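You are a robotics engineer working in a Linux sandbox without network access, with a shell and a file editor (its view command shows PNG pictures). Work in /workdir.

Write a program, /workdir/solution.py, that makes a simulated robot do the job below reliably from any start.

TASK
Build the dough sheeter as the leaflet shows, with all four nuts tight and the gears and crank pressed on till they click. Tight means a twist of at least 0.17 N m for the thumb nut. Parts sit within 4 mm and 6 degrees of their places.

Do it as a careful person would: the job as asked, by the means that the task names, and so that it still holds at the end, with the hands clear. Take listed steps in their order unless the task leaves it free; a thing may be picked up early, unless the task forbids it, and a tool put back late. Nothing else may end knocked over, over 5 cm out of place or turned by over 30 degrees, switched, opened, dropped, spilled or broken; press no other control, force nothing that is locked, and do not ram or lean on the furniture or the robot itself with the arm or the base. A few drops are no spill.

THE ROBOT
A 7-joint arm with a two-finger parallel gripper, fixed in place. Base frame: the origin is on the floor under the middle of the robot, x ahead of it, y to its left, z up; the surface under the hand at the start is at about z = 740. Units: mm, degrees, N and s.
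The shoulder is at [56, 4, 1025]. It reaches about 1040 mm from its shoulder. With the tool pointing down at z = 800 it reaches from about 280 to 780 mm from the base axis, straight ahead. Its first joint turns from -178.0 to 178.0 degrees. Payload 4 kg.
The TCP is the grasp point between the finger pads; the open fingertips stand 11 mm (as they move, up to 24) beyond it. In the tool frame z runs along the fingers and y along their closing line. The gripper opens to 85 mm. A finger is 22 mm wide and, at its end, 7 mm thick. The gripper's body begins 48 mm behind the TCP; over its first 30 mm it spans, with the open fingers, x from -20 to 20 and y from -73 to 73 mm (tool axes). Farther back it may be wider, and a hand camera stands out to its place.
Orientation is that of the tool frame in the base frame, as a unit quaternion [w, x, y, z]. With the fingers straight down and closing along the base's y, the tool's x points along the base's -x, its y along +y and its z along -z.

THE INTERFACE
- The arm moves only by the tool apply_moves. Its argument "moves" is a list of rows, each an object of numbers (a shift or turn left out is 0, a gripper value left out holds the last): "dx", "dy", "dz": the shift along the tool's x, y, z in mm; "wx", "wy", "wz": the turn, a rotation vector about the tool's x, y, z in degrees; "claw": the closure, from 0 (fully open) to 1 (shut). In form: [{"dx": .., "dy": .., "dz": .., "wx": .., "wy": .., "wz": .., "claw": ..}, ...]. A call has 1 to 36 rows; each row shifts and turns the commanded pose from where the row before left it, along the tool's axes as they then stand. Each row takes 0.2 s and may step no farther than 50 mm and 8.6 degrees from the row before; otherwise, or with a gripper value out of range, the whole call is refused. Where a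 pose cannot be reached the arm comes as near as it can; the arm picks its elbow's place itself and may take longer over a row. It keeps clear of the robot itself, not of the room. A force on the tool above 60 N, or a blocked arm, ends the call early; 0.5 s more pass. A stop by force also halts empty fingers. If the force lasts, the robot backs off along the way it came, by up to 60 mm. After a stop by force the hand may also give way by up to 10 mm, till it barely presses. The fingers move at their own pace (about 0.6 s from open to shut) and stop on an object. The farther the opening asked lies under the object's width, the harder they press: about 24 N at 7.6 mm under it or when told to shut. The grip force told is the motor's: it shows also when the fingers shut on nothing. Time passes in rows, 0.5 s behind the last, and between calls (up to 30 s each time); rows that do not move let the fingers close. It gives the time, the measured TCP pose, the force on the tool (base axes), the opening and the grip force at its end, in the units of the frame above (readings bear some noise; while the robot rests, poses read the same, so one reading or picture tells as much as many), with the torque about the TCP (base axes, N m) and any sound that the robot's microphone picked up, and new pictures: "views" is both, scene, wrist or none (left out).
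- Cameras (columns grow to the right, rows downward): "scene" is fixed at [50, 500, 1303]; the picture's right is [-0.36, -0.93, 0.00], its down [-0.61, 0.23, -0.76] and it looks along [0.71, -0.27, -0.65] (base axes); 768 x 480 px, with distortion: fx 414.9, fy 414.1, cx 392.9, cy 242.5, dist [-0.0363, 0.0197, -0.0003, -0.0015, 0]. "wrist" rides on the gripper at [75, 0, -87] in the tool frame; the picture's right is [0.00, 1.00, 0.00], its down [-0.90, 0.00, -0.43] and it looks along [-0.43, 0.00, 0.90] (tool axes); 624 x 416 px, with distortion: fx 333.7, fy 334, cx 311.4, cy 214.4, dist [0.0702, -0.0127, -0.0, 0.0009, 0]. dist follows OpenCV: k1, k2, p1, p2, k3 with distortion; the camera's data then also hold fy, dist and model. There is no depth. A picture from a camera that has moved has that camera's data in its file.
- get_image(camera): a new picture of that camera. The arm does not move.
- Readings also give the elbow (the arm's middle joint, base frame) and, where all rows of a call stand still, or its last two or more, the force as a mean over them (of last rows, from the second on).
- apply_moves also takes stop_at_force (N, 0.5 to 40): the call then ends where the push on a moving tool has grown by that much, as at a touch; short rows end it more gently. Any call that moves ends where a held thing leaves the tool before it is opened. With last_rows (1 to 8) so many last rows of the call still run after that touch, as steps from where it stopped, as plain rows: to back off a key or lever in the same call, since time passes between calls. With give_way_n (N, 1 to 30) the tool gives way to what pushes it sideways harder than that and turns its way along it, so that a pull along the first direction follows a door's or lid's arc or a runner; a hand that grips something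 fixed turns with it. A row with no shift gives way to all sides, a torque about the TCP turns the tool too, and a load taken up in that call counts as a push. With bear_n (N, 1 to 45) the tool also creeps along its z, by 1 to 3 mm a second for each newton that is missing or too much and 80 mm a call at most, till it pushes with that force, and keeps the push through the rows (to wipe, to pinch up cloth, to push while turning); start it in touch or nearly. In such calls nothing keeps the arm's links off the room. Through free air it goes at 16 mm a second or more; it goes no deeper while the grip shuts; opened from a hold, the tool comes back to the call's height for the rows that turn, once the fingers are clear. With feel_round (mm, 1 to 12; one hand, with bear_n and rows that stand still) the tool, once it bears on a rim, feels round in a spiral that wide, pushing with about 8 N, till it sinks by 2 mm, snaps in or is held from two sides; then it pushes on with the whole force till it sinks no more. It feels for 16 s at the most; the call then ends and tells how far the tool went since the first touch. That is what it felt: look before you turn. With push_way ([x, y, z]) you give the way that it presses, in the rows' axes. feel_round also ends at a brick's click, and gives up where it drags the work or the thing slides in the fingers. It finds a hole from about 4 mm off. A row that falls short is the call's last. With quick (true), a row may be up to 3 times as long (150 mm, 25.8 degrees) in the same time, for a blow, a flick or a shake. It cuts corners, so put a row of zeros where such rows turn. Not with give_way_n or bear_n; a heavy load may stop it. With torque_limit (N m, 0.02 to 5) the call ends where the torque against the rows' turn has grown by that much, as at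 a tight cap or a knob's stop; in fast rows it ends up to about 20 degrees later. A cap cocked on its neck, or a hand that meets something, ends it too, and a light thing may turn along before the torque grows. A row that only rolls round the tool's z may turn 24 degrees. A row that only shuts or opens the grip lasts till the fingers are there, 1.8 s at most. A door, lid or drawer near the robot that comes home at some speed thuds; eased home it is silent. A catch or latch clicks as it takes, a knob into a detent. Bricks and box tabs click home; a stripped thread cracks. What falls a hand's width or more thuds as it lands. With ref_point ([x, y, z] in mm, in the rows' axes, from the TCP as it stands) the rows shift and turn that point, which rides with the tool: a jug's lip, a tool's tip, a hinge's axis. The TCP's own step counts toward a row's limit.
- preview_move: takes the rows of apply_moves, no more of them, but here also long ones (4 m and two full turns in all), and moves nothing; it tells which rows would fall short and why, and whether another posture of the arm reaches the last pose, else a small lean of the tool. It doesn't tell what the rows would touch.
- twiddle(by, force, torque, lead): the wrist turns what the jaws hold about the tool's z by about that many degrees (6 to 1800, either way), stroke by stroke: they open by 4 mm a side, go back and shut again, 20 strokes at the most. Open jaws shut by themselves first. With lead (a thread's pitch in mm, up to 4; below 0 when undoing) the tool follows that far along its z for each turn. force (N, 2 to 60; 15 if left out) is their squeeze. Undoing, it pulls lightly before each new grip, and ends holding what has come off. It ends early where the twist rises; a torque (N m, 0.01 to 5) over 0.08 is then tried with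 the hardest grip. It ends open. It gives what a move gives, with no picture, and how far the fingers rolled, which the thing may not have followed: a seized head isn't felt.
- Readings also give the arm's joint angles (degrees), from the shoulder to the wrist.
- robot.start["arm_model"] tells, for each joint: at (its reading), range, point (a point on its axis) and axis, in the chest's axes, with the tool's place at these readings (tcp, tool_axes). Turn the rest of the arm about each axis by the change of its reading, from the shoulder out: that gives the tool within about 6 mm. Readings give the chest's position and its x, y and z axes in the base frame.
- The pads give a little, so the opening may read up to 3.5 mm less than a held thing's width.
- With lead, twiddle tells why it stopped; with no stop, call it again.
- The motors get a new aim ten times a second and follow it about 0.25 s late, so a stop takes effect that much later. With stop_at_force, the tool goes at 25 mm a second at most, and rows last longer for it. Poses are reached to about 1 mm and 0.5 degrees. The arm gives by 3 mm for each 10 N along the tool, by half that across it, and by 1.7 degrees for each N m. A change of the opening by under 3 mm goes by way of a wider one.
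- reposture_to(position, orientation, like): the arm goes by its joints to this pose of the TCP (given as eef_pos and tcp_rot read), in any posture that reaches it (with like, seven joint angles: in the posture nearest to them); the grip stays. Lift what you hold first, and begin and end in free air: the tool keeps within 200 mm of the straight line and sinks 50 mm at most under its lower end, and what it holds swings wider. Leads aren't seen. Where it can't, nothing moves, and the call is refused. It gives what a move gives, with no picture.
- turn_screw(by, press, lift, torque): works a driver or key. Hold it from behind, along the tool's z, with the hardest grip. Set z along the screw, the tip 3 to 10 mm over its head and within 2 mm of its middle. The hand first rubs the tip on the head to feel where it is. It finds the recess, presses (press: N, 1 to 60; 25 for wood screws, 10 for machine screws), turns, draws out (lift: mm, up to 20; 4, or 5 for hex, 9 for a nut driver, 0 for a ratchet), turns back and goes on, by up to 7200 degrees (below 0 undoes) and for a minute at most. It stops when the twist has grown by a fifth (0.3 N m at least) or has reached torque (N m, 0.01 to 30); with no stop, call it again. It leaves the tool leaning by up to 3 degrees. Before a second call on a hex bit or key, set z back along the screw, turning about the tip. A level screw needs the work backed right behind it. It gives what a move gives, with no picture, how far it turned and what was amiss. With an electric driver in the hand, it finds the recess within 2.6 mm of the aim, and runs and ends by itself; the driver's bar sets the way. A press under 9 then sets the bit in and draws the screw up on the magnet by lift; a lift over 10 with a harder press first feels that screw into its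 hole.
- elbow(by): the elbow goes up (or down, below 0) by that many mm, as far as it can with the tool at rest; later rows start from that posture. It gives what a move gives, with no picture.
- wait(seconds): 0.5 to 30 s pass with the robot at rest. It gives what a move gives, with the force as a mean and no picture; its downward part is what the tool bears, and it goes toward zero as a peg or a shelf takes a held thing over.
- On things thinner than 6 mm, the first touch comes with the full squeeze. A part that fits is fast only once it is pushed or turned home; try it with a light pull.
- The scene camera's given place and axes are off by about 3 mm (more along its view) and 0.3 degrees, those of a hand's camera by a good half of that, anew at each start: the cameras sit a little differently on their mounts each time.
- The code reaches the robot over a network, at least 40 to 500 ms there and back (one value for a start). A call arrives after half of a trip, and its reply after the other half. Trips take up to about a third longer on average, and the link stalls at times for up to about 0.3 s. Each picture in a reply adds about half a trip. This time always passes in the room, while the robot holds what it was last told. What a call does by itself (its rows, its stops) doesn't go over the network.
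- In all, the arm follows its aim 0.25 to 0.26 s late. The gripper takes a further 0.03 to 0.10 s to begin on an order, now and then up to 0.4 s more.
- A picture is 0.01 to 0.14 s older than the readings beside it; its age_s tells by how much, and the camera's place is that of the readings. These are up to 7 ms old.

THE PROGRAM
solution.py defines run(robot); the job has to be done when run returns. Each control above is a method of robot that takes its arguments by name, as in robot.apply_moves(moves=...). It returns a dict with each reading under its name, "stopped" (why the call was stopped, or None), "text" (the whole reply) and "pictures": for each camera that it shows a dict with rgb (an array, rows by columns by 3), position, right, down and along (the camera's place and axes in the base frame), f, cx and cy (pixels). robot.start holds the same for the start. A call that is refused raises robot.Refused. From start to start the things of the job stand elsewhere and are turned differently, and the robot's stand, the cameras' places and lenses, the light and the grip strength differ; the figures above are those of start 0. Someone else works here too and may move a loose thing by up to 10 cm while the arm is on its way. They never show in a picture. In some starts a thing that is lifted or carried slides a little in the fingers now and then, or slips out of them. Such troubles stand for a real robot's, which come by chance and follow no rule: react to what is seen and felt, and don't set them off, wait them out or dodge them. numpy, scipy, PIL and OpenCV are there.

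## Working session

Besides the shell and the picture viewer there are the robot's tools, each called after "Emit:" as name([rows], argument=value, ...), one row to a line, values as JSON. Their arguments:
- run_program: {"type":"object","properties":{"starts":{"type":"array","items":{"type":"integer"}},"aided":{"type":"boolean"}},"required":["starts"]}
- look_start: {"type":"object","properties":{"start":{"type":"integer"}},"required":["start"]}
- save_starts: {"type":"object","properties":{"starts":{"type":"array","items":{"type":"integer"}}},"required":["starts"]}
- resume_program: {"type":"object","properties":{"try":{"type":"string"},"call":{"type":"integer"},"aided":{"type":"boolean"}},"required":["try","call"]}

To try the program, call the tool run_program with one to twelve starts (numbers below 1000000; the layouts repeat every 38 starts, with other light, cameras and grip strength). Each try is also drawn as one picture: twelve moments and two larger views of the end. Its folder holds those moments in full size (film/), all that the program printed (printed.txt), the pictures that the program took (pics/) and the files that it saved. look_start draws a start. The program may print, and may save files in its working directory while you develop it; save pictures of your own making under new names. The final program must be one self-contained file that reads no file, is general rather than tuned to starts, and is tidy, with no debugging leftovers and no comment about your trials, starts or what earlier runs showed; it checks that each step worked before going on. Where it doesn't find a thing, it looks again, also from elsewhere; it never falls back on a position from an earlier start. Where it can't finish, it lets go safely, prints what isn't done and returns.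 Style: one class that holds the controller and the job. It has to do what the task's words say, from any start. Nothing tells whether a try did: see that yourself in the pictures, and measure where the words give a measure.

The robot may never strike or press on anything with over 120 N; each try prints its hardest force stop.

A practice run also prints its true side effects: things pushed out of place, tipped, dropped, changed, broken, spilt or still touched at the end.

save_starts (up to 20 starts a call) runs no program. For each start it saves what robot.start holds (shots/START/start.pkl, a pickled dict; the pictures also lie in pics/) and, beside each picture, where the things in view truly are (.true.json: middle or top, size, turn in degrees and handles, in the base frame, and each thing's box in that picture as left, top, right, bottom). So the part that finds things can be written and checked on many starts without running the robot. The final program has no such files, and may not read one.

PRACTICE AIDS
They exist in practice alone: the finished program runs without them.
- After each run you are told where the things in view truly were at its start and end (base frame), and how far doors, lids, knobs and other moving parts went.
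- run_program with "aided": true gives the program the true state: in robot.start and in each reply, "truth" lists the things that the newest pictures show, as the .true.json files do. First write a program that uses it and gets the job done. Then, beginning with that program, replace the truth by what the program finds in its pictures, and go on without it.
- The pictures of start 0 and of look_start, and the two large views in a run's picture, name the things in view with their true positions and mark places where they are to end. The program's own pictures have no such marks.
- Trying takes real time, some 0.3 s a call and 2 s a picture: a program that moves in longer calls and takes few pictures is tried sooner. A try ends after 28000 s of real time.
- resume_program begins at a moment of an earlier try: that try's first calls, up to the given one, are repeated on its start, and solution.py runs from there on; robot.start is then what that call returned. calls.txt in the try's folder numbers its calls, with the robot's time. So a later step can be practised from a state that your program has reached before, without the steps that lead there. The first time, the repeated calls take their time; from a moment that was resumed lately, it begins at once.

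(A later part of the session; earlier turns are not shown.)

```bash
cd /workdir; ls; wc -l src/*.py; cat make.py
```

```text
dev.py
geo.py
kin.py
lib0.py
lib1.py
log.txt
make.py
pics
runs
shots
solution.py
src
src_v1
src_v2
src_v3
src_v4
start0
tmp
vis.py
    22 src/0_head.py
   192 src/a_geom.py
   152 src/b_parts.py
   380 src/c_see.py
   276 src/d_arm.py
   206 src/e_look.py
   573 src/f_job.py
    66 src/z_dev.py
  1867 total
"""make.py [final] [stop=N] [resume=runs/X:step] [exp=file]"""
import sys,glob,pickle,base64,zlib,re
a=dict(x.split('=') if '=' in x else (x,1) for x in sys.argv[1:])
fs=[f for f in sorted(glob.glob('/workdir/src/*.py')) if 'z_dev' not in f];s=''.join(open(f).read() for f in fs)
if 'final' in a:
    s=re.sub(r'( +)if not LOG.resume\(self\): #DEV\n +',r'\1',s)
    s=''.join(l for l in s.splitlines(True) if '#DEV' not in l)
else:
    st=''
    if 'resume' in a:
        d,i=a['resume'].split(':');raw=open(f'{d}/state{int(i):02d}.pkl','rb').read();st=base64.b64encode(zlib.compress(raw)).decode();print('call',pickle.loads(raw)[0])
    s+=f"\nSTOP={a.get('stop',99)}\nDROP={a.get('drop',0)}\nSTATE={st!r}\nSKIP={a.get('skip','').replace('_',' ').split(',')!r}\n"+open('/workdir/src/z_dev.py').read()
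    if 'exp' in a: s+=open(a['exp']).read()
compile(s,'solution.py','exec');open(a.get('out','/workdir/solution.py'),'w').write(s)
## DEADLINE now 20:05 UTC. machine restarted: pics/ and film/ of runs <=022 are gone
## run 022: twiddle(by=150,force=60,torque=.45) after first stop gives +9..+25 deg (24 N: 33-42, 31 N: 45, 43 N: ~55); own fast/slow strokes no better; x-offset grip BAD (drags base). no crack ever.
```

```bash
cd /workdir; cat src/0_head.py src/a_geom.py src/b_parts.py
```

```text
"""Builds the dough sheeter of the leaflet, guided by the hand's camera and the force on the tool.

Lengths are in mm and angles in degrees; poses are 4 x 4 matrices. The sheeter's frame lies on the table under the
middle of the rollers, with x towards the gears and y away from the feed bridge.
"""
from contextlib import suppress
from functools import lru_cache
from itertools import product
from types import SimpleNamespace as Item

import cv2
import numpy as np
from numpy.linalg import inv
from scipy.ndimage import maximum_filter1d
from scipy.spatial.transform import Rotation

TABLE, PLATE = 740.0, 16.0
TIGHT = 0.17  # N m
X, Y, Z = np.eye(3)
BOTH = (1, -1)


def unit(v):
    v = np.asarray(v, float)
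    return v / np.linalg.norm(v, axis=-1, keepdims=True)


def cross(a, b):
    return a[..., (1, 2, 0)] * b[..., (2, 0, 1)] - a[..., (2, 0, 1)] * b[..., (1, 2, 0)]


def pose(shift=(0, 0, 0), turn=(0, 0, 0)):
    """4 x 4 pose from a shift and a rotation vector in degrees."""
    T = np.eye(4)
    T[:3, :3] = cv2.Rodrigues(np.radians(np.asarray(turn, float)))[0]
    T[:3, 3] = shift
    return T


def at(x=0.0, y=0.0, z=0.0, yaw=0.0):
    return pose((x, y, z), (0, 0, yaw))


def frame(origin, z, y):
    """Pose whose z axis is z and whose y axis lies nearest to y."""
    z = unit(z)
    x = unit(cross(np.asarray(y, float), z))
    T = np.eye(4)
    T[:3] = np.column_stack([x, cross(z, x), z, origin])
    return T


def put(T, points):
    return np.asarray(points, float) @ T[:3, :3].T + T[:3, 3]


def turn_of(T):
    return Rotation.from_matrix(T[:3, :3]).as_rotvec(degrees=True)


def yaw_of(T):
    return np.degrees(np.arctan2(T[1, 0], T[0, 0]))


def apart(A, B):
    """Distance and angle between two poses."""
    return np.linalg.norm(A[:3, 3] - B[:3, 3]), np.linalg.norm(turn_of(inv(A) @ B))


def between(A, B, s):
    """The pose at share s of the straight way from A to B."""
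    return pose(s * (B[:3, 3] - A[:3, 3])) @ A @ pose(turn=s * turn_of(inv(A) @ B))


def prism(axis, lo, hi, corners, cut=False, radius=None):
    """Convex solid: corners run anticlockwise in the two axes that follow `axis`."""
    e = np.roll(np.eye(3), -axis, axis=0)
    ring = np.asarray(corners, float) @ e[1:]
    along = unit(np.roll(ring, -1, axis=0) - ring)
    sides = cross(along, e[0])
    return Item(axis=e[0], lo=lo, hi=hi, ring=ring, along=along, sides=sides, cut=cut, radius=radius,
                normals=np.vstack([sides, e[0], -e[0]]), offsets=np.r_[(sides * ring).sum(1), hi, -lo])


def box(x, y, z, cut=False):
    """Box from three ranges; a single number is a width about zero."""
    (x0, x1), (y0, y1), (z0, z1) = [(-r / 2, r / 2) if np.isscalar(r) else sorted(r) for r in (x, y, z)]
    return prism(2, z0, z1, [(x0, y0), (x1, y0), (x1, y1), (x0, y1)], cut)


def rod(axis, lo, hi, middle, diameter, cut=False):
    n = 12 if diameter < 11 else 24
    a = (np.arange(n) - 0.5) * 2 * np.pi / n
    corners = np.c_[np.cos(a), np.sin(a)] * diameter / 2 / np.cos(np.pi / n) + middle
    return prism(axis, lo, hi, corners, cut, diameter / 2)


def depth(shape, points):
    """Signed distance, a little short of the true one, from points to a shape (below 0 inside)."""
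    d = np.maximum.reduceat(points @ shape.normals.T - shape.offsets, shape.starts, axis=1)
    outer = d[:, ~shape.cut].min(1)
    return np.maximum(outer, -d[:, shape.cut].min(1)) if shape.cut.any() else outer


def shadowed(shape, points, eye):
    """Which points the shape hides from the eye."""
    gap = shape.offsets + shape.slack - points @ shape.normals.T
    rate = (eye - points) @ shape.normals.T
    t = gap / np.where(np.abs(rate) < 1e-9, 1e-9, rate)
    enter = np.maximum.reduceat(np.where(rate < -1e-9, t, 0), shape.starts, axis=1).clip(0)
    leave = np.minimum.reduceat(np.where(rate >= -1e-9, t, 1), shape.starts, axis=1).clip(None, 1)
    hit = (enter < leave)[:, ~shape.cut]
    for j in np.flatnonzero(shape.cut):
        hit &= (enter[:, ~shape.cut] < enter[:, j:j + 1]) | (leave[:, ~shape.cut] > leave[:, j:j + 1])
    return hit.any(1)


def spread(a, b, step):
    n = max(1, round(np.linalg.norm(b - a) / step))
    return a + (np.arange(n)[:, None] + 0.5) / n * (b - a)


def build(solids, step=2.5):
    """Shape from solids and cuts, with points along its sharp edges and points on its skin."""
    counts = [len(s.offsets) for s in solids]
    cut = np.array([s.cut for s in solids])
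    shape = Item(normals=np.vstack([s.normals for s in solids]), offsets=np.concatenate([s.offsets for s in solids]),
                 starts=np.cumsum([0] + counts[:-1]), cut=cut, slack=np.repeat(np.where(cut, 0.15, -0.15), counts),
                 rounds=np.array([(*(p + s.ring.mean(0)), *s.axis, s.radius) for s in solids if s.radius and not s.cut
                                  for p in spread(s.lo * s.axis, s.hi * s.axis, step)]).reshape(-1, 7),
                 corners=[np.vstack([s.ring + s.lo * s.axis, s.ring + s.hi * s.axis]) for s in solids if not s.cut])
    lines = []
    for s in solids:
        for i, (a, b) in enumerate(zip(s.ring, np.roll(s.ring, -1, axis=0))):
            for h in (s.lo, s.hi):
                rim = spread(a, b, 1e3 if s.radius else step) + h * s.axis
                lines.append((rim, s.along[i], s.axis, s.sides[i]))
            foot, u, v = ((a + b) / 2, s.sides[i], s.along[i]) if s.radius else (a, s.along[i], -s.along[i - 1])
            if not s.radius or i % 3 == 0:
                lines.append((spread(foot + s.lo * s.axis, foot + s.hi * s.axis, step), s.axis, u, v))
    points = np.vstack([line[0] for line in lines])
    way, u, v = [np.vstack([np.tile(line[k], (len(line[0]), 1)) for line in lines]) for k in (1, 2, 3)]
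    inside = sum(depth(shape, points + 0.1 * (i * u + j * v)) < 0 for i in (1, -1) for j in (1, -1))
    first = np.zeros(len(points), bool)
    first[np.unique(points.round(1), axis=0, return_index=True)[1]] = True
    sharp = (inside % 2 == 1) & first
    shape.points, shape.ways, shape.skin = points[sharp], way[sharp], points[(inside > 0) & (inside < 3) & first]
    shape.low, shape.high = shape.skin.min(0), shape.skin.max(0)
    shape.middle = (shape.low + shape.high) / 2
    shape.radius = np.linalg.norm(shape.skin - shape.middle, axis=1).max()
    cloud = np.random.default_rng(0).uniform(shape.low, shape.high, (2000, 3))
    shape.bulk = cloud[depth(shape, cloud) < -0.5][:300]
    return shape


def clearance(movers, things, within):
    """Least gap between two lists of (shape, pose) pairs; gaps wider than `within` are not told apart."""
    gap = within
    for a, A in movers:
        skin = put(A, a.skin)
        low, high = skin.min(0) - within, skin.max(0) + within
        for b, B in things:
            middle, half = put(B, b.middle), np.abs(B[:3, :3]) @ (b.high - b.middle)
            if (middle + half < low).any() or (middle - half > high).any():
                continue
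            for solid, points in ((a, put(inv(A) @ B, b.skin)), (b, put(inv(B), skin))):
                points = points[((points > solid.low - within) & (points < solid.high + within)).all(1)]
                if len(points):
                    gap = min(gap, depth(solid, points).min())
    return gap


def outline(shape, eye, stride=1):
    """Points and directions of the edges and round outlines that the shape shows to the eye."""
    centre, axis, radius = shape.rounds[:, :3], shape.rounds[:, 3:6], shape.rounds[:, 6:]
    out = eye - centre
    out -= axis * (out * axis).sum(1, keepdims=True)
    c = radius / np.maximum(np.linalg.norm(out, axis=1, keepdims=True), radius)
    rims = [centre + c * (c * out + side * np.sqrt(1 - c * c) * cross(axis, out)) for side in BOTH]
    points, ways = np.vstack([shape.points, *rims])[::stride], np.vstack([shape.ways, axis, axis])[::stride]
    proud = np.vstack([shape.points, *(centre + 1.02 * (rim - centre) for rim in rims)])[::stride]
    seen = ~shadowed(shape, proud, eye)
    return points[seen], ways[seen]


def project(view, q):
    """Pixels of points given in the camera's frame."""
    z = np.maximum(q[..., 2], 1.0)
    x, y = (q[..., 0] / z).clip(-1.6, 1.6), (q[..., 1] / z).clip(-1.6, 1.6)
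    k1, k2, p1, p2, k3 = view.dist
    r = x * x + y * y
    s = 1 + r * (k1 + r * (k2 + r * k3))
    return np.stack([view.K[0, 0] * (x * s + 2 * p1 * x * y + p2 * (r + 2 * x * x)) + view.K[0, 2],
                     view.K[1, 1] * (y * s + p1 * (r + 2 * y * y) + 2 * p2 * x * y) + view.K[1, 2]], -1)


def sample(image, uv):
    """Image values at pixel positions given as an array of rows by columns by two."""
    return cv2.remap(image, uv.astype(np.float32), None, cv2.INTER_LINEAR)


def trace(view, uv, normal, reach):
    """Offset along the normal, and contrast, of the picture's best edge near each pixel."""
    s = np.arange(-reach - 1.5, reach + 1.6, 0.5)
    line = uv[:, None] + s[:, None] * normal[:, None]
    side = (normal[:, ::-1] * (1, -1))[:, None]
    profile = sum(sample(view.rgb, line + k * side) for k in (-1, 0, 1)) / 3
    slope = np.linalg.norm(profile[:, 3:] - profile[:, :-3], axis=2)
    s = s[1:-2] + 0.25
    peak = (slope[:, 1:-1] >= slope[:, 2:]) & (slope[:, 1:-1] > slope[:, :-2])
    merit = peak * np.sqrt(slope[:, 1:-1]) * np.exp(-0.7 * (s[1:-1] / reach) ** 2)
    k = merit.argmax(1) + 1
    a, b, c = [slope[np.arange(len(k)), k + j] for j in (-1, 0, 1)]
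    return s[k] + (0.25 * (a - c) / np.minimum(a - 2 * b + c, -1e-6)).clip(-0.3, 0.3), b * (merit.max(1) > 0)


def slider(height, seats):
    """A block that runs in a cheek's slot, with half-round seats in its top (1) or bottom (-1)."""
    return ([box(25.6, 39.5, height - 0.4)] + [box(19.5, (s * 14.35, s * 19.75), height - 0.4, True) for s in BOTH]
            + [rod(0, -12.8, 12.8, (0, s * height / 2), 14, True) for s in seats])


def bores(height):
    return [rod(2, -height / 2, height / 2, (0, s * 30), 7.7, True) for s in BOTH]


def roller(end):
    return [rod(0, -66, 66, (0, 0), 40), rod(0, -68, 68, (0, 0), 36), rod(0, -98, 98, (0, 0), 12), rod(0, 98, end, (0, 0), 8)]


def gear():
    tooth = np.array([(16.5, -1.8, 0), (24.8, -0.6, 0), (24.8, 0.6, 0), (16.5, 1.8, 0)])
    return ([rod(0, -7.5, 7.5, (0, 0), 34.9), rod(0, -7.5, 7.5, (0, 0), 9.5, True)]
            + [prism(0, -7.5, 7.5, put(at(yaw=a), tooth)[:, :2]) for a in range(15, 360, 30)])


def fingertip(width):
    """How far the fingertips stand beyond the TCP."""
    return np.interp(width, (25, 42, 60, 85), (24.5, 23, 20, 11.5))


def grip(point, closing, width, bites, cost=0, pitches=range(0, 360, 10), rough=False):
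    """Poses of the tool, in a thing's frame, that close across it at a point which the fingertips pass by a bite.

    A rough grip serves only to set a thing down elsewhere.
    """
    start = frame(point, cross(X if abs(closing[0]) < 0.8 else Y, closing), closing)
    return [Item(pose=start @ pose(turn=pitch * Y) @ at(z=bite - fingertip(width), yaw=flip), width=width, cost=cost + 0.7 * rank, rough=rough)
            for pitch in pitches for flip in (0, 180) for rank, bite in enumerate(bites)]


def turns(axis, step, flip=None):
    """The turns about an axis, with or without a half turn about another, that leave a thing looking the same."""
    return [pose(turn=a * axis) @ pose(turn=f) for a in range(0, 360, step) for f in ([UP] if flip is None else [UP, 180 * flip])]


def kind(solids, colour, rests, grips=(), same=(np.eye(4),), spin=180, step=2.5, marks=(), props=(), good=1):
    """A kind of thing: its shape, the ways it can rest and the yaw after which it repeats.

    It can be mounted from the first `good` rests. Props are poses on an edge from which it tips into the first by itself.
    The ladder ranks the ways to set it on the table by the quarter turns that they leave to do.
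    Marks are places along its x axis that tell it from its like: there the table shows (True) or does not.
    """
    shape = build(solids, step)
    rests, props = ([pose((0, 0, height), turn) for height, turn in ways] for ways in (rests, props))
    ladder = [(0 if i < good else 1 + (rest[2, 2] < -0.5), rest) for i, rest in enumerate(rests) if put(rest, shape.skin)[:, 2].min() < 2]
    ladder = sorted(ladder + [(0, prop) for prop in props], key=lambda rung: rung[0])
    return Item(shape=shape, colour=colour, grips=grips, same=same, spin=spin, marks=marks, rests=rests, ladder=ladder)


def slider_kind(height, seats, colour):
    grips = (grip((0, 0, height / 2 - 5), X, 25.8, (9, 6, 3)) + grip((0, 0, 0), X, 25.8, (7, 3, 0, -3), 3, rough=True)
             + grip((0, 0, 0), Y, 39.7, (7, 3, 0, -3), 3, rough=True))
    rests = [(height / 2, UP), (12.9, FLAT), (19.85, ON_END)] + [(height / 2, OVER)] * (len(seats) == 1)
    return kind(slider(height, seats), colour, rests, grips, turns(Z, 180, X if len(seats) == 2 else None), step=2)


def roller_kind(end):
    grips = [g for x in (0, -20, 20) for g in grip((x, 0, 0), Y, 40, (10, 6), abs(x) / 4)]
    return kind(roller(end), 'pale', [(26, UP), (20, UP)], grips, turns(X, 10), 360, 4, [(107, False), (123, end < 123)], good=2)


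def gear_kind(colour):
    grips = [g for x in (6, 3) for g in grip((x, 0, 0), Y, 48.6, (12, 9, 5, 2), 2 - x / 3)]
    return kind(gear(), colour, [(24.3, UP), (7.5, FLAT)], grips, turns(X, 30, Z))


UP, ON_END, FLAT, OVER = (0, 0, 0), (90, 0, 0), (0, 90, 0), (180, 0, 0)
KINDS = {
    'base': kind([box(210, (-112, 54.6), (0, 16))] + [box((s * 57, s * 63), (-98.7, -33.1), (8, 16), True) for s in BOTH]
                 + [rod(2, 16, 162, (s * 82, t * 30), 5.8) for s in BOTH for t in BOTH], 'grey', [(0, UP)],
                 [g for s in BOTH for t in BOTH for way in (X, Y) for g in grip((s * 82, t * 30, 112), way, 5.8, (10,))], spin=360, step=4),
    'leaflet': kind([prism(0, -210, 210, [(0, 0), (152, 0), (152, 257), (148.5, 257)])], 'pale', [(0, UP)], spin=360, step=8),
    'rack': kind([box(130, 120, (0, 12))], None, [(0, UP)], step=6),
    'cheek': kind([box(17.5, (s * 15.2, s * 42.7), 120) for s in BOTH] + [box(17.5, 30.4, (-60, -38))] + bores(120), 'red',
                  [(60, UP), (9, FLAT), (43, ON_END), (60, OVER)],
                  [g for s in BOTH for g in grip((0, s * 29, 50), Y, 27.7, (14, 7)) + grip((0, s * 29, 50), X, 17.7, (14, 7), 2)
                   + grip((0, s * 29, 0), Y, 27.7, (6, 2, -1), 4, rough=True) + grip((0, s * 29, 0), X, 17.7, (9, 3), 4, rough=True)],
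                  turns(Z, 180), step=3),
    'bronze bearing': slider_kind(20, [1], 'gold'),
    'gap block': slider_kind(43, BOTH, 'blue'),
    'top bearing': slider_kind(34, [-1], 'pale'),
    'white roller': roller_kind(114),
    'steel roller': roller_kind(130),
    'cap bar': kind([box(17.7, 85.7, 16)] + bores(16), 'red', [(8, UP), (9, FLAT)],
                    grip((0, 0, 0), X, 17.7, (5.5, 2, -1)) + grip((0, 0, 0), Z, 16, (-4,), 0, (90, 270), True)
                    + [g for y in (0, -30, 30) for way, width in ((X, 17.7), (Z, 16)) for g in grip((0, y, 0), way, width, (4, -2), 3 + abs(y) / 15, rough=True)],
                    turns(Z, 180, X), props=[(17, (0, 38, 0))]),
    'thumb nut': kind([rod(2, -3, 8, (0, 0), 24), rod(2, -8.5, -3, (0, 0), 14), rod(2, -8.5, 8, (0, 0), 7.4, True)], 'dark',
                      [(8.5, UP), (12.2, FLAT), (11, (0, 47.7, 0)), (8.5, OVER)],
                      grip((0, 0, 2), Y, 24.4, (7, 3, 0, -2)) + grip((0, 0, -3), Y, 24.4, (3.3,), 3, rough=True), turns(Z, 15), 0),
    'white gear': gear_kind('pale'),
    'black gear': gear_kind('dark'),
    'crank': kind([rod(0, -7.5, 7.5, (0, 0), 20), rod(0, 7.5, 14.7, (0, 0), 17), box((8.5, 14.7), (0, 61.5), 13),
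                   rod(0, 18, 56.3, (58, 0), 22), rod(0, 15.5, 58.8, (58, 0), 16), rod(0, -7.5, 7.5, (0, 0), 9, True)],
                  'pale', [(10.3, UP), (10.3, OVER), (10.2, (-27, -85.9, 0))],
                  [g for way in (put(pose(turn=roll * X), Y) for roll in range(0, 180, 15))
                   for g in grip((29, 58, 0), way, 22, (7, 3), 0, (-30, -15, 0, 15, 30, 150, 165, 180, 195, 210))
                   + grip((40, 58, 0), way, 22, (0,), 3, (45, 135, 225, 315), True)], spin=360, step=2, good=2),
    'feed bridge': kind([box((s * 58.1, s * 61.9), 63.6, 90) for s in BOTH] + [box(116.2, 63.6, (23, 26))], 'mirror',
                        [(45, UP), (31.8, ON_END), (45, OVER), (61.9, FLAT)],
                        [g for s in BOTH for y in (0, -8, 8) for g in grip((s * 60, y, 39), X, 3.8, (7.5, 3), abs(y) / 8)]
                        + [g for s in BOTH for g in grip((s * 60, 0, 0), X, 3.8, (0,), 3, rough=True) + grip((s * 52, 0, 25), Y, 63.6, (8,), 3, rough=True)],
                        turns(Z, 180), step=4),
}
KINDS['crank'].shape.bulk = KINDS['crank'].shape.bulk[KINDS['crank'].shape.bulk[:, 0] < 15]


def step(name, seat, travel, host='base', way=-Z, spins=(np.eye(4),), lean=30, short=0, gap=16, thread=0):
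    """A part's seat in the sheeter's frame, and how far and which way it goes there from where it first meets its host.

    The tool may lean by so many degrees there and may have to let go so many mm short of the seat. The part is
    lined up a gap before its host, and is screwed along the last mm of its way if there is a thread.
    """
    return Item(name=name, seat=at(*seat) @ at(z=0.6), travel=travel, host=host, way=way, spins=spins, lean=lean, short=short,
                gap=gap, thread=thread, snaps=way[0] != 0, part=None)


def leaflet_steps():
    sides = (-82, 82)
    return [*(step('cheek', (x, 0, 76), 146) for x in sides),
            *(step('bronze bearing', (x, 0, 48), 98, 'cheek', short=28) for x in sides),
            step('white roller', (0, 0, 58.3), 22, 'bronze bearing'),
            *(step('gap block', (x, 0, 79.5), 78, 'cheek') for x in sides),
            step('steel roller', (0, 0, 101.3), 22, 'gap block'),
            *(step('top bearing', (x, 0, 118), 35, 'cheek') for x in sides),
            *(step('cap bar', (x, 0, 144), 26) for x in sides),
            *(step('thumb nut', (x, y, 160.5), 10, spins=turns(Z, 30), lean=1, thread=5.7) for x in sides for y in (-30, 30)),
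            step('white gear', (106, 0, 58.3), 15.5, 'white roller', -X, [pose(turn=a * X) for a in (0, -30, 30)], 50, gap=26),
            step('black gear', (106, 0, 101.3), 31.5, 'steel roller', -X, [pose(turn=a * X) for a in (-15, 15, -45, 45)], 50, gap=12),
            step('crank', (121.5, 0, 101.3), 16, 'steel roller', -X, turns(X, 15), 40, gap=12),
            step('feed bridge', (0, -65.9, 53), 8)]


@lru_cache(None)
def fingers(width):
    """Shape of the fingers and their links in the tool's frame."""
    h, tip, knuckle = width / 2, fingertip(width), 62 + width * 0.16
    link = np.float32([(h + 1, tip - 37), (8, -60), (30, -95), (knuckle, -90), (knuckle, -62), (h + 30, tip - 48), (h + 14, tip - 36)])
    return build([solid for s in BOTH for solid in (
        box(22, (s * h, s * (h + 7)), (tip - 37, tip)), box(22, (s * (h + 7), s * (h + 13.5)), (tip - 38, tip - 5)),
        prism(0, -18, 18, cv2.convexHull(link * np.float32((s, 1)))[:, 0]))], 4)


WRIST = build([box(40, 40, (-78, -48)), box(40, 84, (-100, -68)), rod(2, -150, -97, (0, 0), 76), rod(2, -330, -150, (0, 0), 92),
               box((-52, -30), 32, (-112, -80)), box((30, 97), 28, (-114, -81)), box((30, 82), 92, (-165, -135))], 6)
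```

```bash
cd /workdir; cat src/d_arm.py
```

```text
DOWN = pose(turn=180 * X)
UPPER_ARM, FOREARM, HAND = 420.7, 314.3, 309.5
STIFFNESS = np.array([1.7, 1.7, 3.3])


def piece(thing):
    return KINDS[thing.name].shape, thing.pose


class Sheeter:
    """Controller of the arm, and the job that it does."""

    def __init__(self, robot):
        self.robot, self.reply = robot, robot.start
        self.aim = self.tool()
        axes = np.array(robot.start['arm_model']['point'])
        self.shoulder = np.array(robot.start['chest position']) + (*axes[0, :2], axes[1, 2])
        picture = robot.start['pictures']['wrist']
        self.wood = wood_colour(picture['rgb'])
        self.camera = inv(self.aim) @ make_view(picture, self.aim, 85, self.wood).given
        self.correction, self.clicks = np.eye(4), 0
        self.table = self.base = self.held = self.grasp = self.last_seen = None
        self.base_found, self.lag = True, np.zeros(3)
        self.things, self.ruled_out, self.steps = [], [], leaflet_steps()

    # Readings

    def tool(self):
        T = pose(self.reply['eef_pos'])
        T[:3, :3] = Rotation.from_quat(np.roll(self.reply['tcp_rot'], -1)).as_matrix()
        return T

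    def width(self):
        return self.reply['gripper_width']

    def view(self):
        """A new picture of the hand's camera."""
        picture = self.robot.get_image(camera='wrist')['pictures']['wrist']
        view = make_view(picture, self.tool(), self.width(), self.wood)
        view.pose = view.given @ self.correction
        return view

    # The arm's reach

    def polar(self, T):
        """A pose as the wrist's azimuth, radius and height, the tool's lean, and its twist from camera outermost."""
        x, y, z = T[:3, 3] - HAND * T[:3, 2] - self.shoulder
        azimuth = np.degrees(np.arctan2(y, x))
        local = at(yaw=-azimuth) @ T @ DOWN
        axis = cross(Z, local[:3, 2])
        lean = axis * np.degrees(np.arccos(min(local[2, 2], 1))) / max(np.linalg.norm(axis), 1e-9)
        return np.array([azimuth, np.hypot(x, y), z, *lean[:2], yaw_of(pose(turn=-lean) @ local)])

    def unpolar(self, values):
        azimuth, radius, z, lean_x, lean_y, twist = values
        return at(*self.shoulder, azimuth) @ pose((radius, 0, z), (lean_x, lean_y, 0)) @ at(yaw=twist) @ DOWN @ at(z=HAND)

    def posture(self, T):
        """Joint angles for a pose with the elbow on top."""
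        azimuth, radius, z = self.polar(T)[:3]
        span = np.hypot(radius, z)
        bend = np.arccos(np.clip((span ** 2 - UPPER_ARM ** 2 - FOREARM ** 2) / (2 * UPPER_ARM * FOREARM), -1, 1))
        rise = np.arctan2(radius, z) - np.arctan2(FOREARM * np.sin(bend), UPPER_ARM + FOREARM * np.cos(bend))
        R = inv(at(yaw=azimuth) @ pose(turn=np.degrees(rise + bend) * Y)) @ T @ at(yaw=180)
        return np.degrees([np.radians(azimuth), rise, 0, bend, -np.arctan2(R[1, 2], R[0, 2]), np.arccos(R[2, 2].clip(-1, 1)),
                           -np.arctan2(R[2, 1], -R[2, 0])])

    def strain(self, T):
        """How hard a pose is for the arm; infinite where it is out of reach."""
        q = self.posture(T)
        near = np.linalg.norm(T[:2, 3] - self.shoulder[:2]) < 195
        if near or not 19 < q[3] < 141 or not 7 < q[5] < 113 or abs(q[4]) > 110:
            return np.inf
        return max(0, 35 - q[3]) / 10 + max(0, q[3] - 132) / 4 + max(0, 22 - q[5]) / 4 + abs(q[6]) / 200 + max(0, abs(q[6]) - 150) / 4

    def reachable(self, T):
        """The pose, drawn in or pushed out as far as the arm needs."""
        values = self.polar(T)
        values[1] = np.clip(values[1], max(200, np.sqrt(max(275 ** 2 - values[2] ** 2, 0))), np.sqrt(max(720 ** 2 - values[2] ** 2, 1)))
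        return self.unpolar(values)

    # Room to move

    def pieces(self, *without):
        """The things on the table as (shape, pose) pairs."""
        return [piece(t) for t in self.things if all(t is not other for other in (self.held, *without))]

    def loose(self):
        return [t for t in self.things if KINDS[t.name].grips and not t.seated and t is not self.held]

    def built(self):
        return [t for t in self.things if t.seated]

    def load(self):
        return [(KINDS[self.held.name].shape, self.grasp.grip)] if self.held else []

    def clear(self, poses, width, margin, things, load=(), floor=1.5):
        """Whether the hand, with a load given in the tool's frame, stays off the table and the things at all these poses."""
        hand = [(fingers(round(width)), np.eye(4)), (WRIST, np.eye(4)), *load]
        for T in poses:
            movers = [(shape, T @ U) for shape, U in hand]
            if min((shape.skin @ U[2, :3]).min() + U[2, 3] for shape, U in movers) < TABLE + floor or clearance(movers, things, margin) < margin:
                return False
        return True

    def open_above(self, T, width, things, load=()):
        """Whether the hand can come down to a pose from high above."""
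        return self.clear([self.reachable(at(z=rise) @ T) for rise in (0, 25, 55, 95, 150)], width, 4, things, load)

    # Moving

    def send(self, poses, width=None, **options):
        """Moves through poses a row apart; tells why it was stopped, if it was."""
        rows = []
        for T in poses:
            shift = inv(self.aim) @ T
            rows.append(dict(zip(('dx', 'dy', 'dz', 'wx', 'wy', 'wz'), map(float, (*shift[:3, 3], *turn_of(shift))))))
            self.aim = T
        if width is not None:
            rows[0]['claw'] = float(np.interp(width, (0, 17.2, 25.5, 34.2, 42, 60, 85), (1, 0.8, 0.7, 0.6, 0.5, 0.3, 0)))
        for start in range(0, len(rows), 36):
            self.reply = self.robot.apply_moves(moves=rows[start:start + 36], **options)
            self.clicks += 'snap' in self.reply['text'] or 'click' in self.reply['text']
            if self.reply['stopped']:
                break
        distance, angle = apart(self.aim, self.tool())
        LOG.move(self, len(rows), width, options) #DEV
        if self.reply['stopped'] or 'bear_n' in options or distance > 2.5 or angle > 0.8:
            self.aim = self.tool()
        if self.held and self.width() < self.grasp.width - min(6, 0.6 * self.grasp.width):
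            self.lose()
        return self.reply['stopped']

    @staticmethod
    def spaced(path, pace):
        """Poses a row apart along a path, which maps 0..1 to poses, with a soft start and end."""
        shares = np.linspace(0, 1, 41)
        poses = [path(s) for s in shares]
        length = np.r_[0, np.cumsum([max(d / pace, a / min(8, pace), 1e-6) for d, a in map(apart, poses, poses[1:])])]
        for count in range(1, 999):
            edge = np.minimum(np.arange(count), np.arange(count)[::-1])
            speed = np.minimum(1, (5 + 13 * edge) / pace)
            if speed.sum() >= length[-1]:
                return [path(s) for s in np.interp(np.cumsum(speed) / speed.sum() * length[-1], length, shares)]

    def glide(self, goal, pace=40, **options):
        start = self.aim
        return self.send(self.spaced(lambda s: between(start, goal, s), pace), **options)

    def settle(self, goal, within=0.6):
        """Takes out what the arm's play and give leave of the way to a pose."""
        for _ in range(3):
            distance, angle = apart(goal, self.tool())
            if distance < within and angle < 0.6:
                return
            self.aim = between(self.aim, self.tool(), 0.7)
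            self.glide(goal, 10)

    def push(self, way, distance, pace, force):
        """Moves along a way till it has gone so far or meets the force; tells whether it met it."""
        return bool(self.glide(pose(way * distance) @ self.aim, pace, stop_at_force=force))

    def relax(self):
        """Gives way till nothing pushes on the tool."""
        force = np.array(self.reply['force']) @ self.aim[:3, :3]
        if np.linalg.norm(force) > 3:
            self.send([self.aim @ pose(force / STIFFNESS)])
            self.aim = self.tool()

    def set_width(self, width):
        self.send([self.aim], width)

    def hover(self, T, distances=(95, 140, 190)):
        """The nearest of some poses straight behind T at which the hand has room to open."""
        poses = [self.reachable(T @ at(z=-distance)) for distance in distances]
        return next((P for P in poses if self.clear([P], 85, 4, self.pieces())), poses[0])

    def can_approach(self, T, width, things):
        """Whether the hand can come down open to where it hovers, and go on from there, shut to a width, till it is near T."""
        hover = self.hover(T)
        return self.open_above(hover, 85, things) and self.clear([between(T, hover, share) for share in (0.5, 0.75)], width, 2, things)

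    def back_off(self):
        """Draws the hand straight back from a thing and opens it."""
        start, middle, end = self.aim, self.aim @ at(z=-35), self.hover(self.aim)
        self.send(self.spaced(lambda s: between(start, middle, s), 15) + self.spaced(lambda s: between(middle, end, s), 30))
        self.set_width(85)

    def arc(self, goal, dip):
        """The way round the arm's axis to a goal, as a map from a share of the way and a height to a pose."""
        a, b = self.polar(self.aim), self.polar(goal)
        a[5] += 360 * round((self.reply['joint angles'][6] - a[5]) / 360)
        b[5] += 360 * round((self.posture(self.reachable(at(z=40) @ goal))[6] - b[5]) / 360)
        if abs(b[5]) > 172 and a[5] * b[5] < 0:
            b[5] -= 360 * np.sign(b[5])

        def along(share, height):
            T = self.unpolar(a + share * (b - a) - (0, dip * np.sin(np.pi * share), 0, 0, 0, 0))
            return self.reachable(at(z=height - T[2, 3]) @ T)
        return along

    def skyline(self, along, ends, width):
        """Shares of a way, and heights there that keep the hand off the things; a part is carried no higher than it has to be."""
        things, load = self.pieces(), self.load()
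        distance, angle = apart(along(0, ends[0]), along(1, ends[0]))
        shares, heights = np.linspace(0, 1, int(distance / 22 + angle / 12) + 3), []
        floor = 130 if distance > 80 and not load else 18
        for share in shares:
            levels = (min(ends) if load else max(ends)) + np.arange(0, 400, 12)
            heights.append(next((z for z in levels if self.clear([along(share, z)], width, 17, things, load, floor)), levels[-1]))
        heights = maximum_filter1d(heights, 3)
        heights[[0, -1]] = np.maximum(heights[[0, -1]], ends)
        return shares, (heights - 2.2 * distance * abs(shares - shares[:, None])).max(1)

    def hazard(self, along, shares, heights):
        """How much could go wrong on a way if the part fell: from high up, near the table's edge or into the sheeter."""
        points = np.array([(along(share, z) @ self.grasp.grip)[:3, 3] for share, z in zip(shares, heights)])
        drop, edge = points[:, 2] - TABLE, room_in(self.table)[cell(points)]
        over = footprints([piece(self.base)])[cell(points)]
        return np.linalg.norm(np.gradient(points, axis=0), axis=1) @ (30 + drop + 4 * np.maximum(drop + 25 - edge, 0) + 300.0 * over)

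    def routes(self, goal, width):
        """Paths, in three legs, that lead up, round the arm's axis and down to the goal; the safest for a held part first."""
        here, pace = self.aim, 26 if self.held else 42
        arcs = (self.arc(goal, dip) for dip in (0, 120, 60, -70, -140))
        ways = ((along, *self.skyline(along, (here[2, 3], goal[2, 3]), width)) for along in arcs)
        for along, shares, heights in sorted(ways, key=lambda way: self.hazard(*way)) if self.held else ways:
            for rise in (0, 30, 70, 130):
                def across(share):
                    return along(share, np.interp(share, shares, heights) + rise)
                legs = (lambda s: between(here, across(0), s), across, lambda s: between(across(1), goal, s))
                yield [self.spaced(leg, pace) if leg is across or apart(leg(0), leg(1))[0] > 0.01 else [] for leg in legs]

    def route(self, goal, width):
        """The lowest path to the goal that keeps off the things, as a first leg that has to be felt out and the rest."""
        things, load, tight = self.pieces(), self.load(), None
        for up, across, down in self.routes(goal, width):
            if self.clear(across, width, 11, things, load, 12) and self.clear(down, width, 1, things, load):
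                if self.clear(up[1:], self.width(), 1, things, load):
                    return [], up + across + down
                tight = tight or (up, across + down)
        if not tight:
            raise RuntimeError('there is no free way')
        return tight

    def travel(self, goal):
        """Goes to a pose in free air, with the hand open if it is empty, and comes to rest there."""
        width = None if self.held else 85
        for _ in range(3):
            if abs(self.reply['joint angles'][2]) > 50:
                self.reply = self.robot.elbow(by=300)
                LOG('elbow', self.reply['joint angles'], self.reply['elbow']) #DEV
            tight, free = self.route(goal, width or self.width())
            if tight and self.send(tight, stop_at_force=15):
                raise RuntimeError('the hand is caught')
            self.send(free + [goal], width)
            distance, angle = apart(goal, self.tool())
            if distance < 8 and angle < 2:
                return
            self.unwind()
        raise RuntimeError('the arm does not get there')

    def unwind(self):
        """Brings the elbow back on top, high over the table."""
        self.glide(self.reachable(at(z=max(0, 1080 - self.aim[2, 3])) @ self.aim))
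        values = self.polar(self.aim)
        values[1:] = 450, 380, 0, 0, np.clip(values[5], -90, 90)
        self.reposture(self.unpolar(values))

    def reposture(self, goal):
        turn = np.roll(Rotation.from_matrix(goal[:3, :3]).as_quat(), 1)
        self.reply = self.robot.reposture_to(position=goal[:3, 3].tolist(), orientation=turn.tolist(), like=self.posture(goal).tolist())
        self.aim = self.tool()
        LOG('reposture', self.reply['joint angles']) #DEV
```

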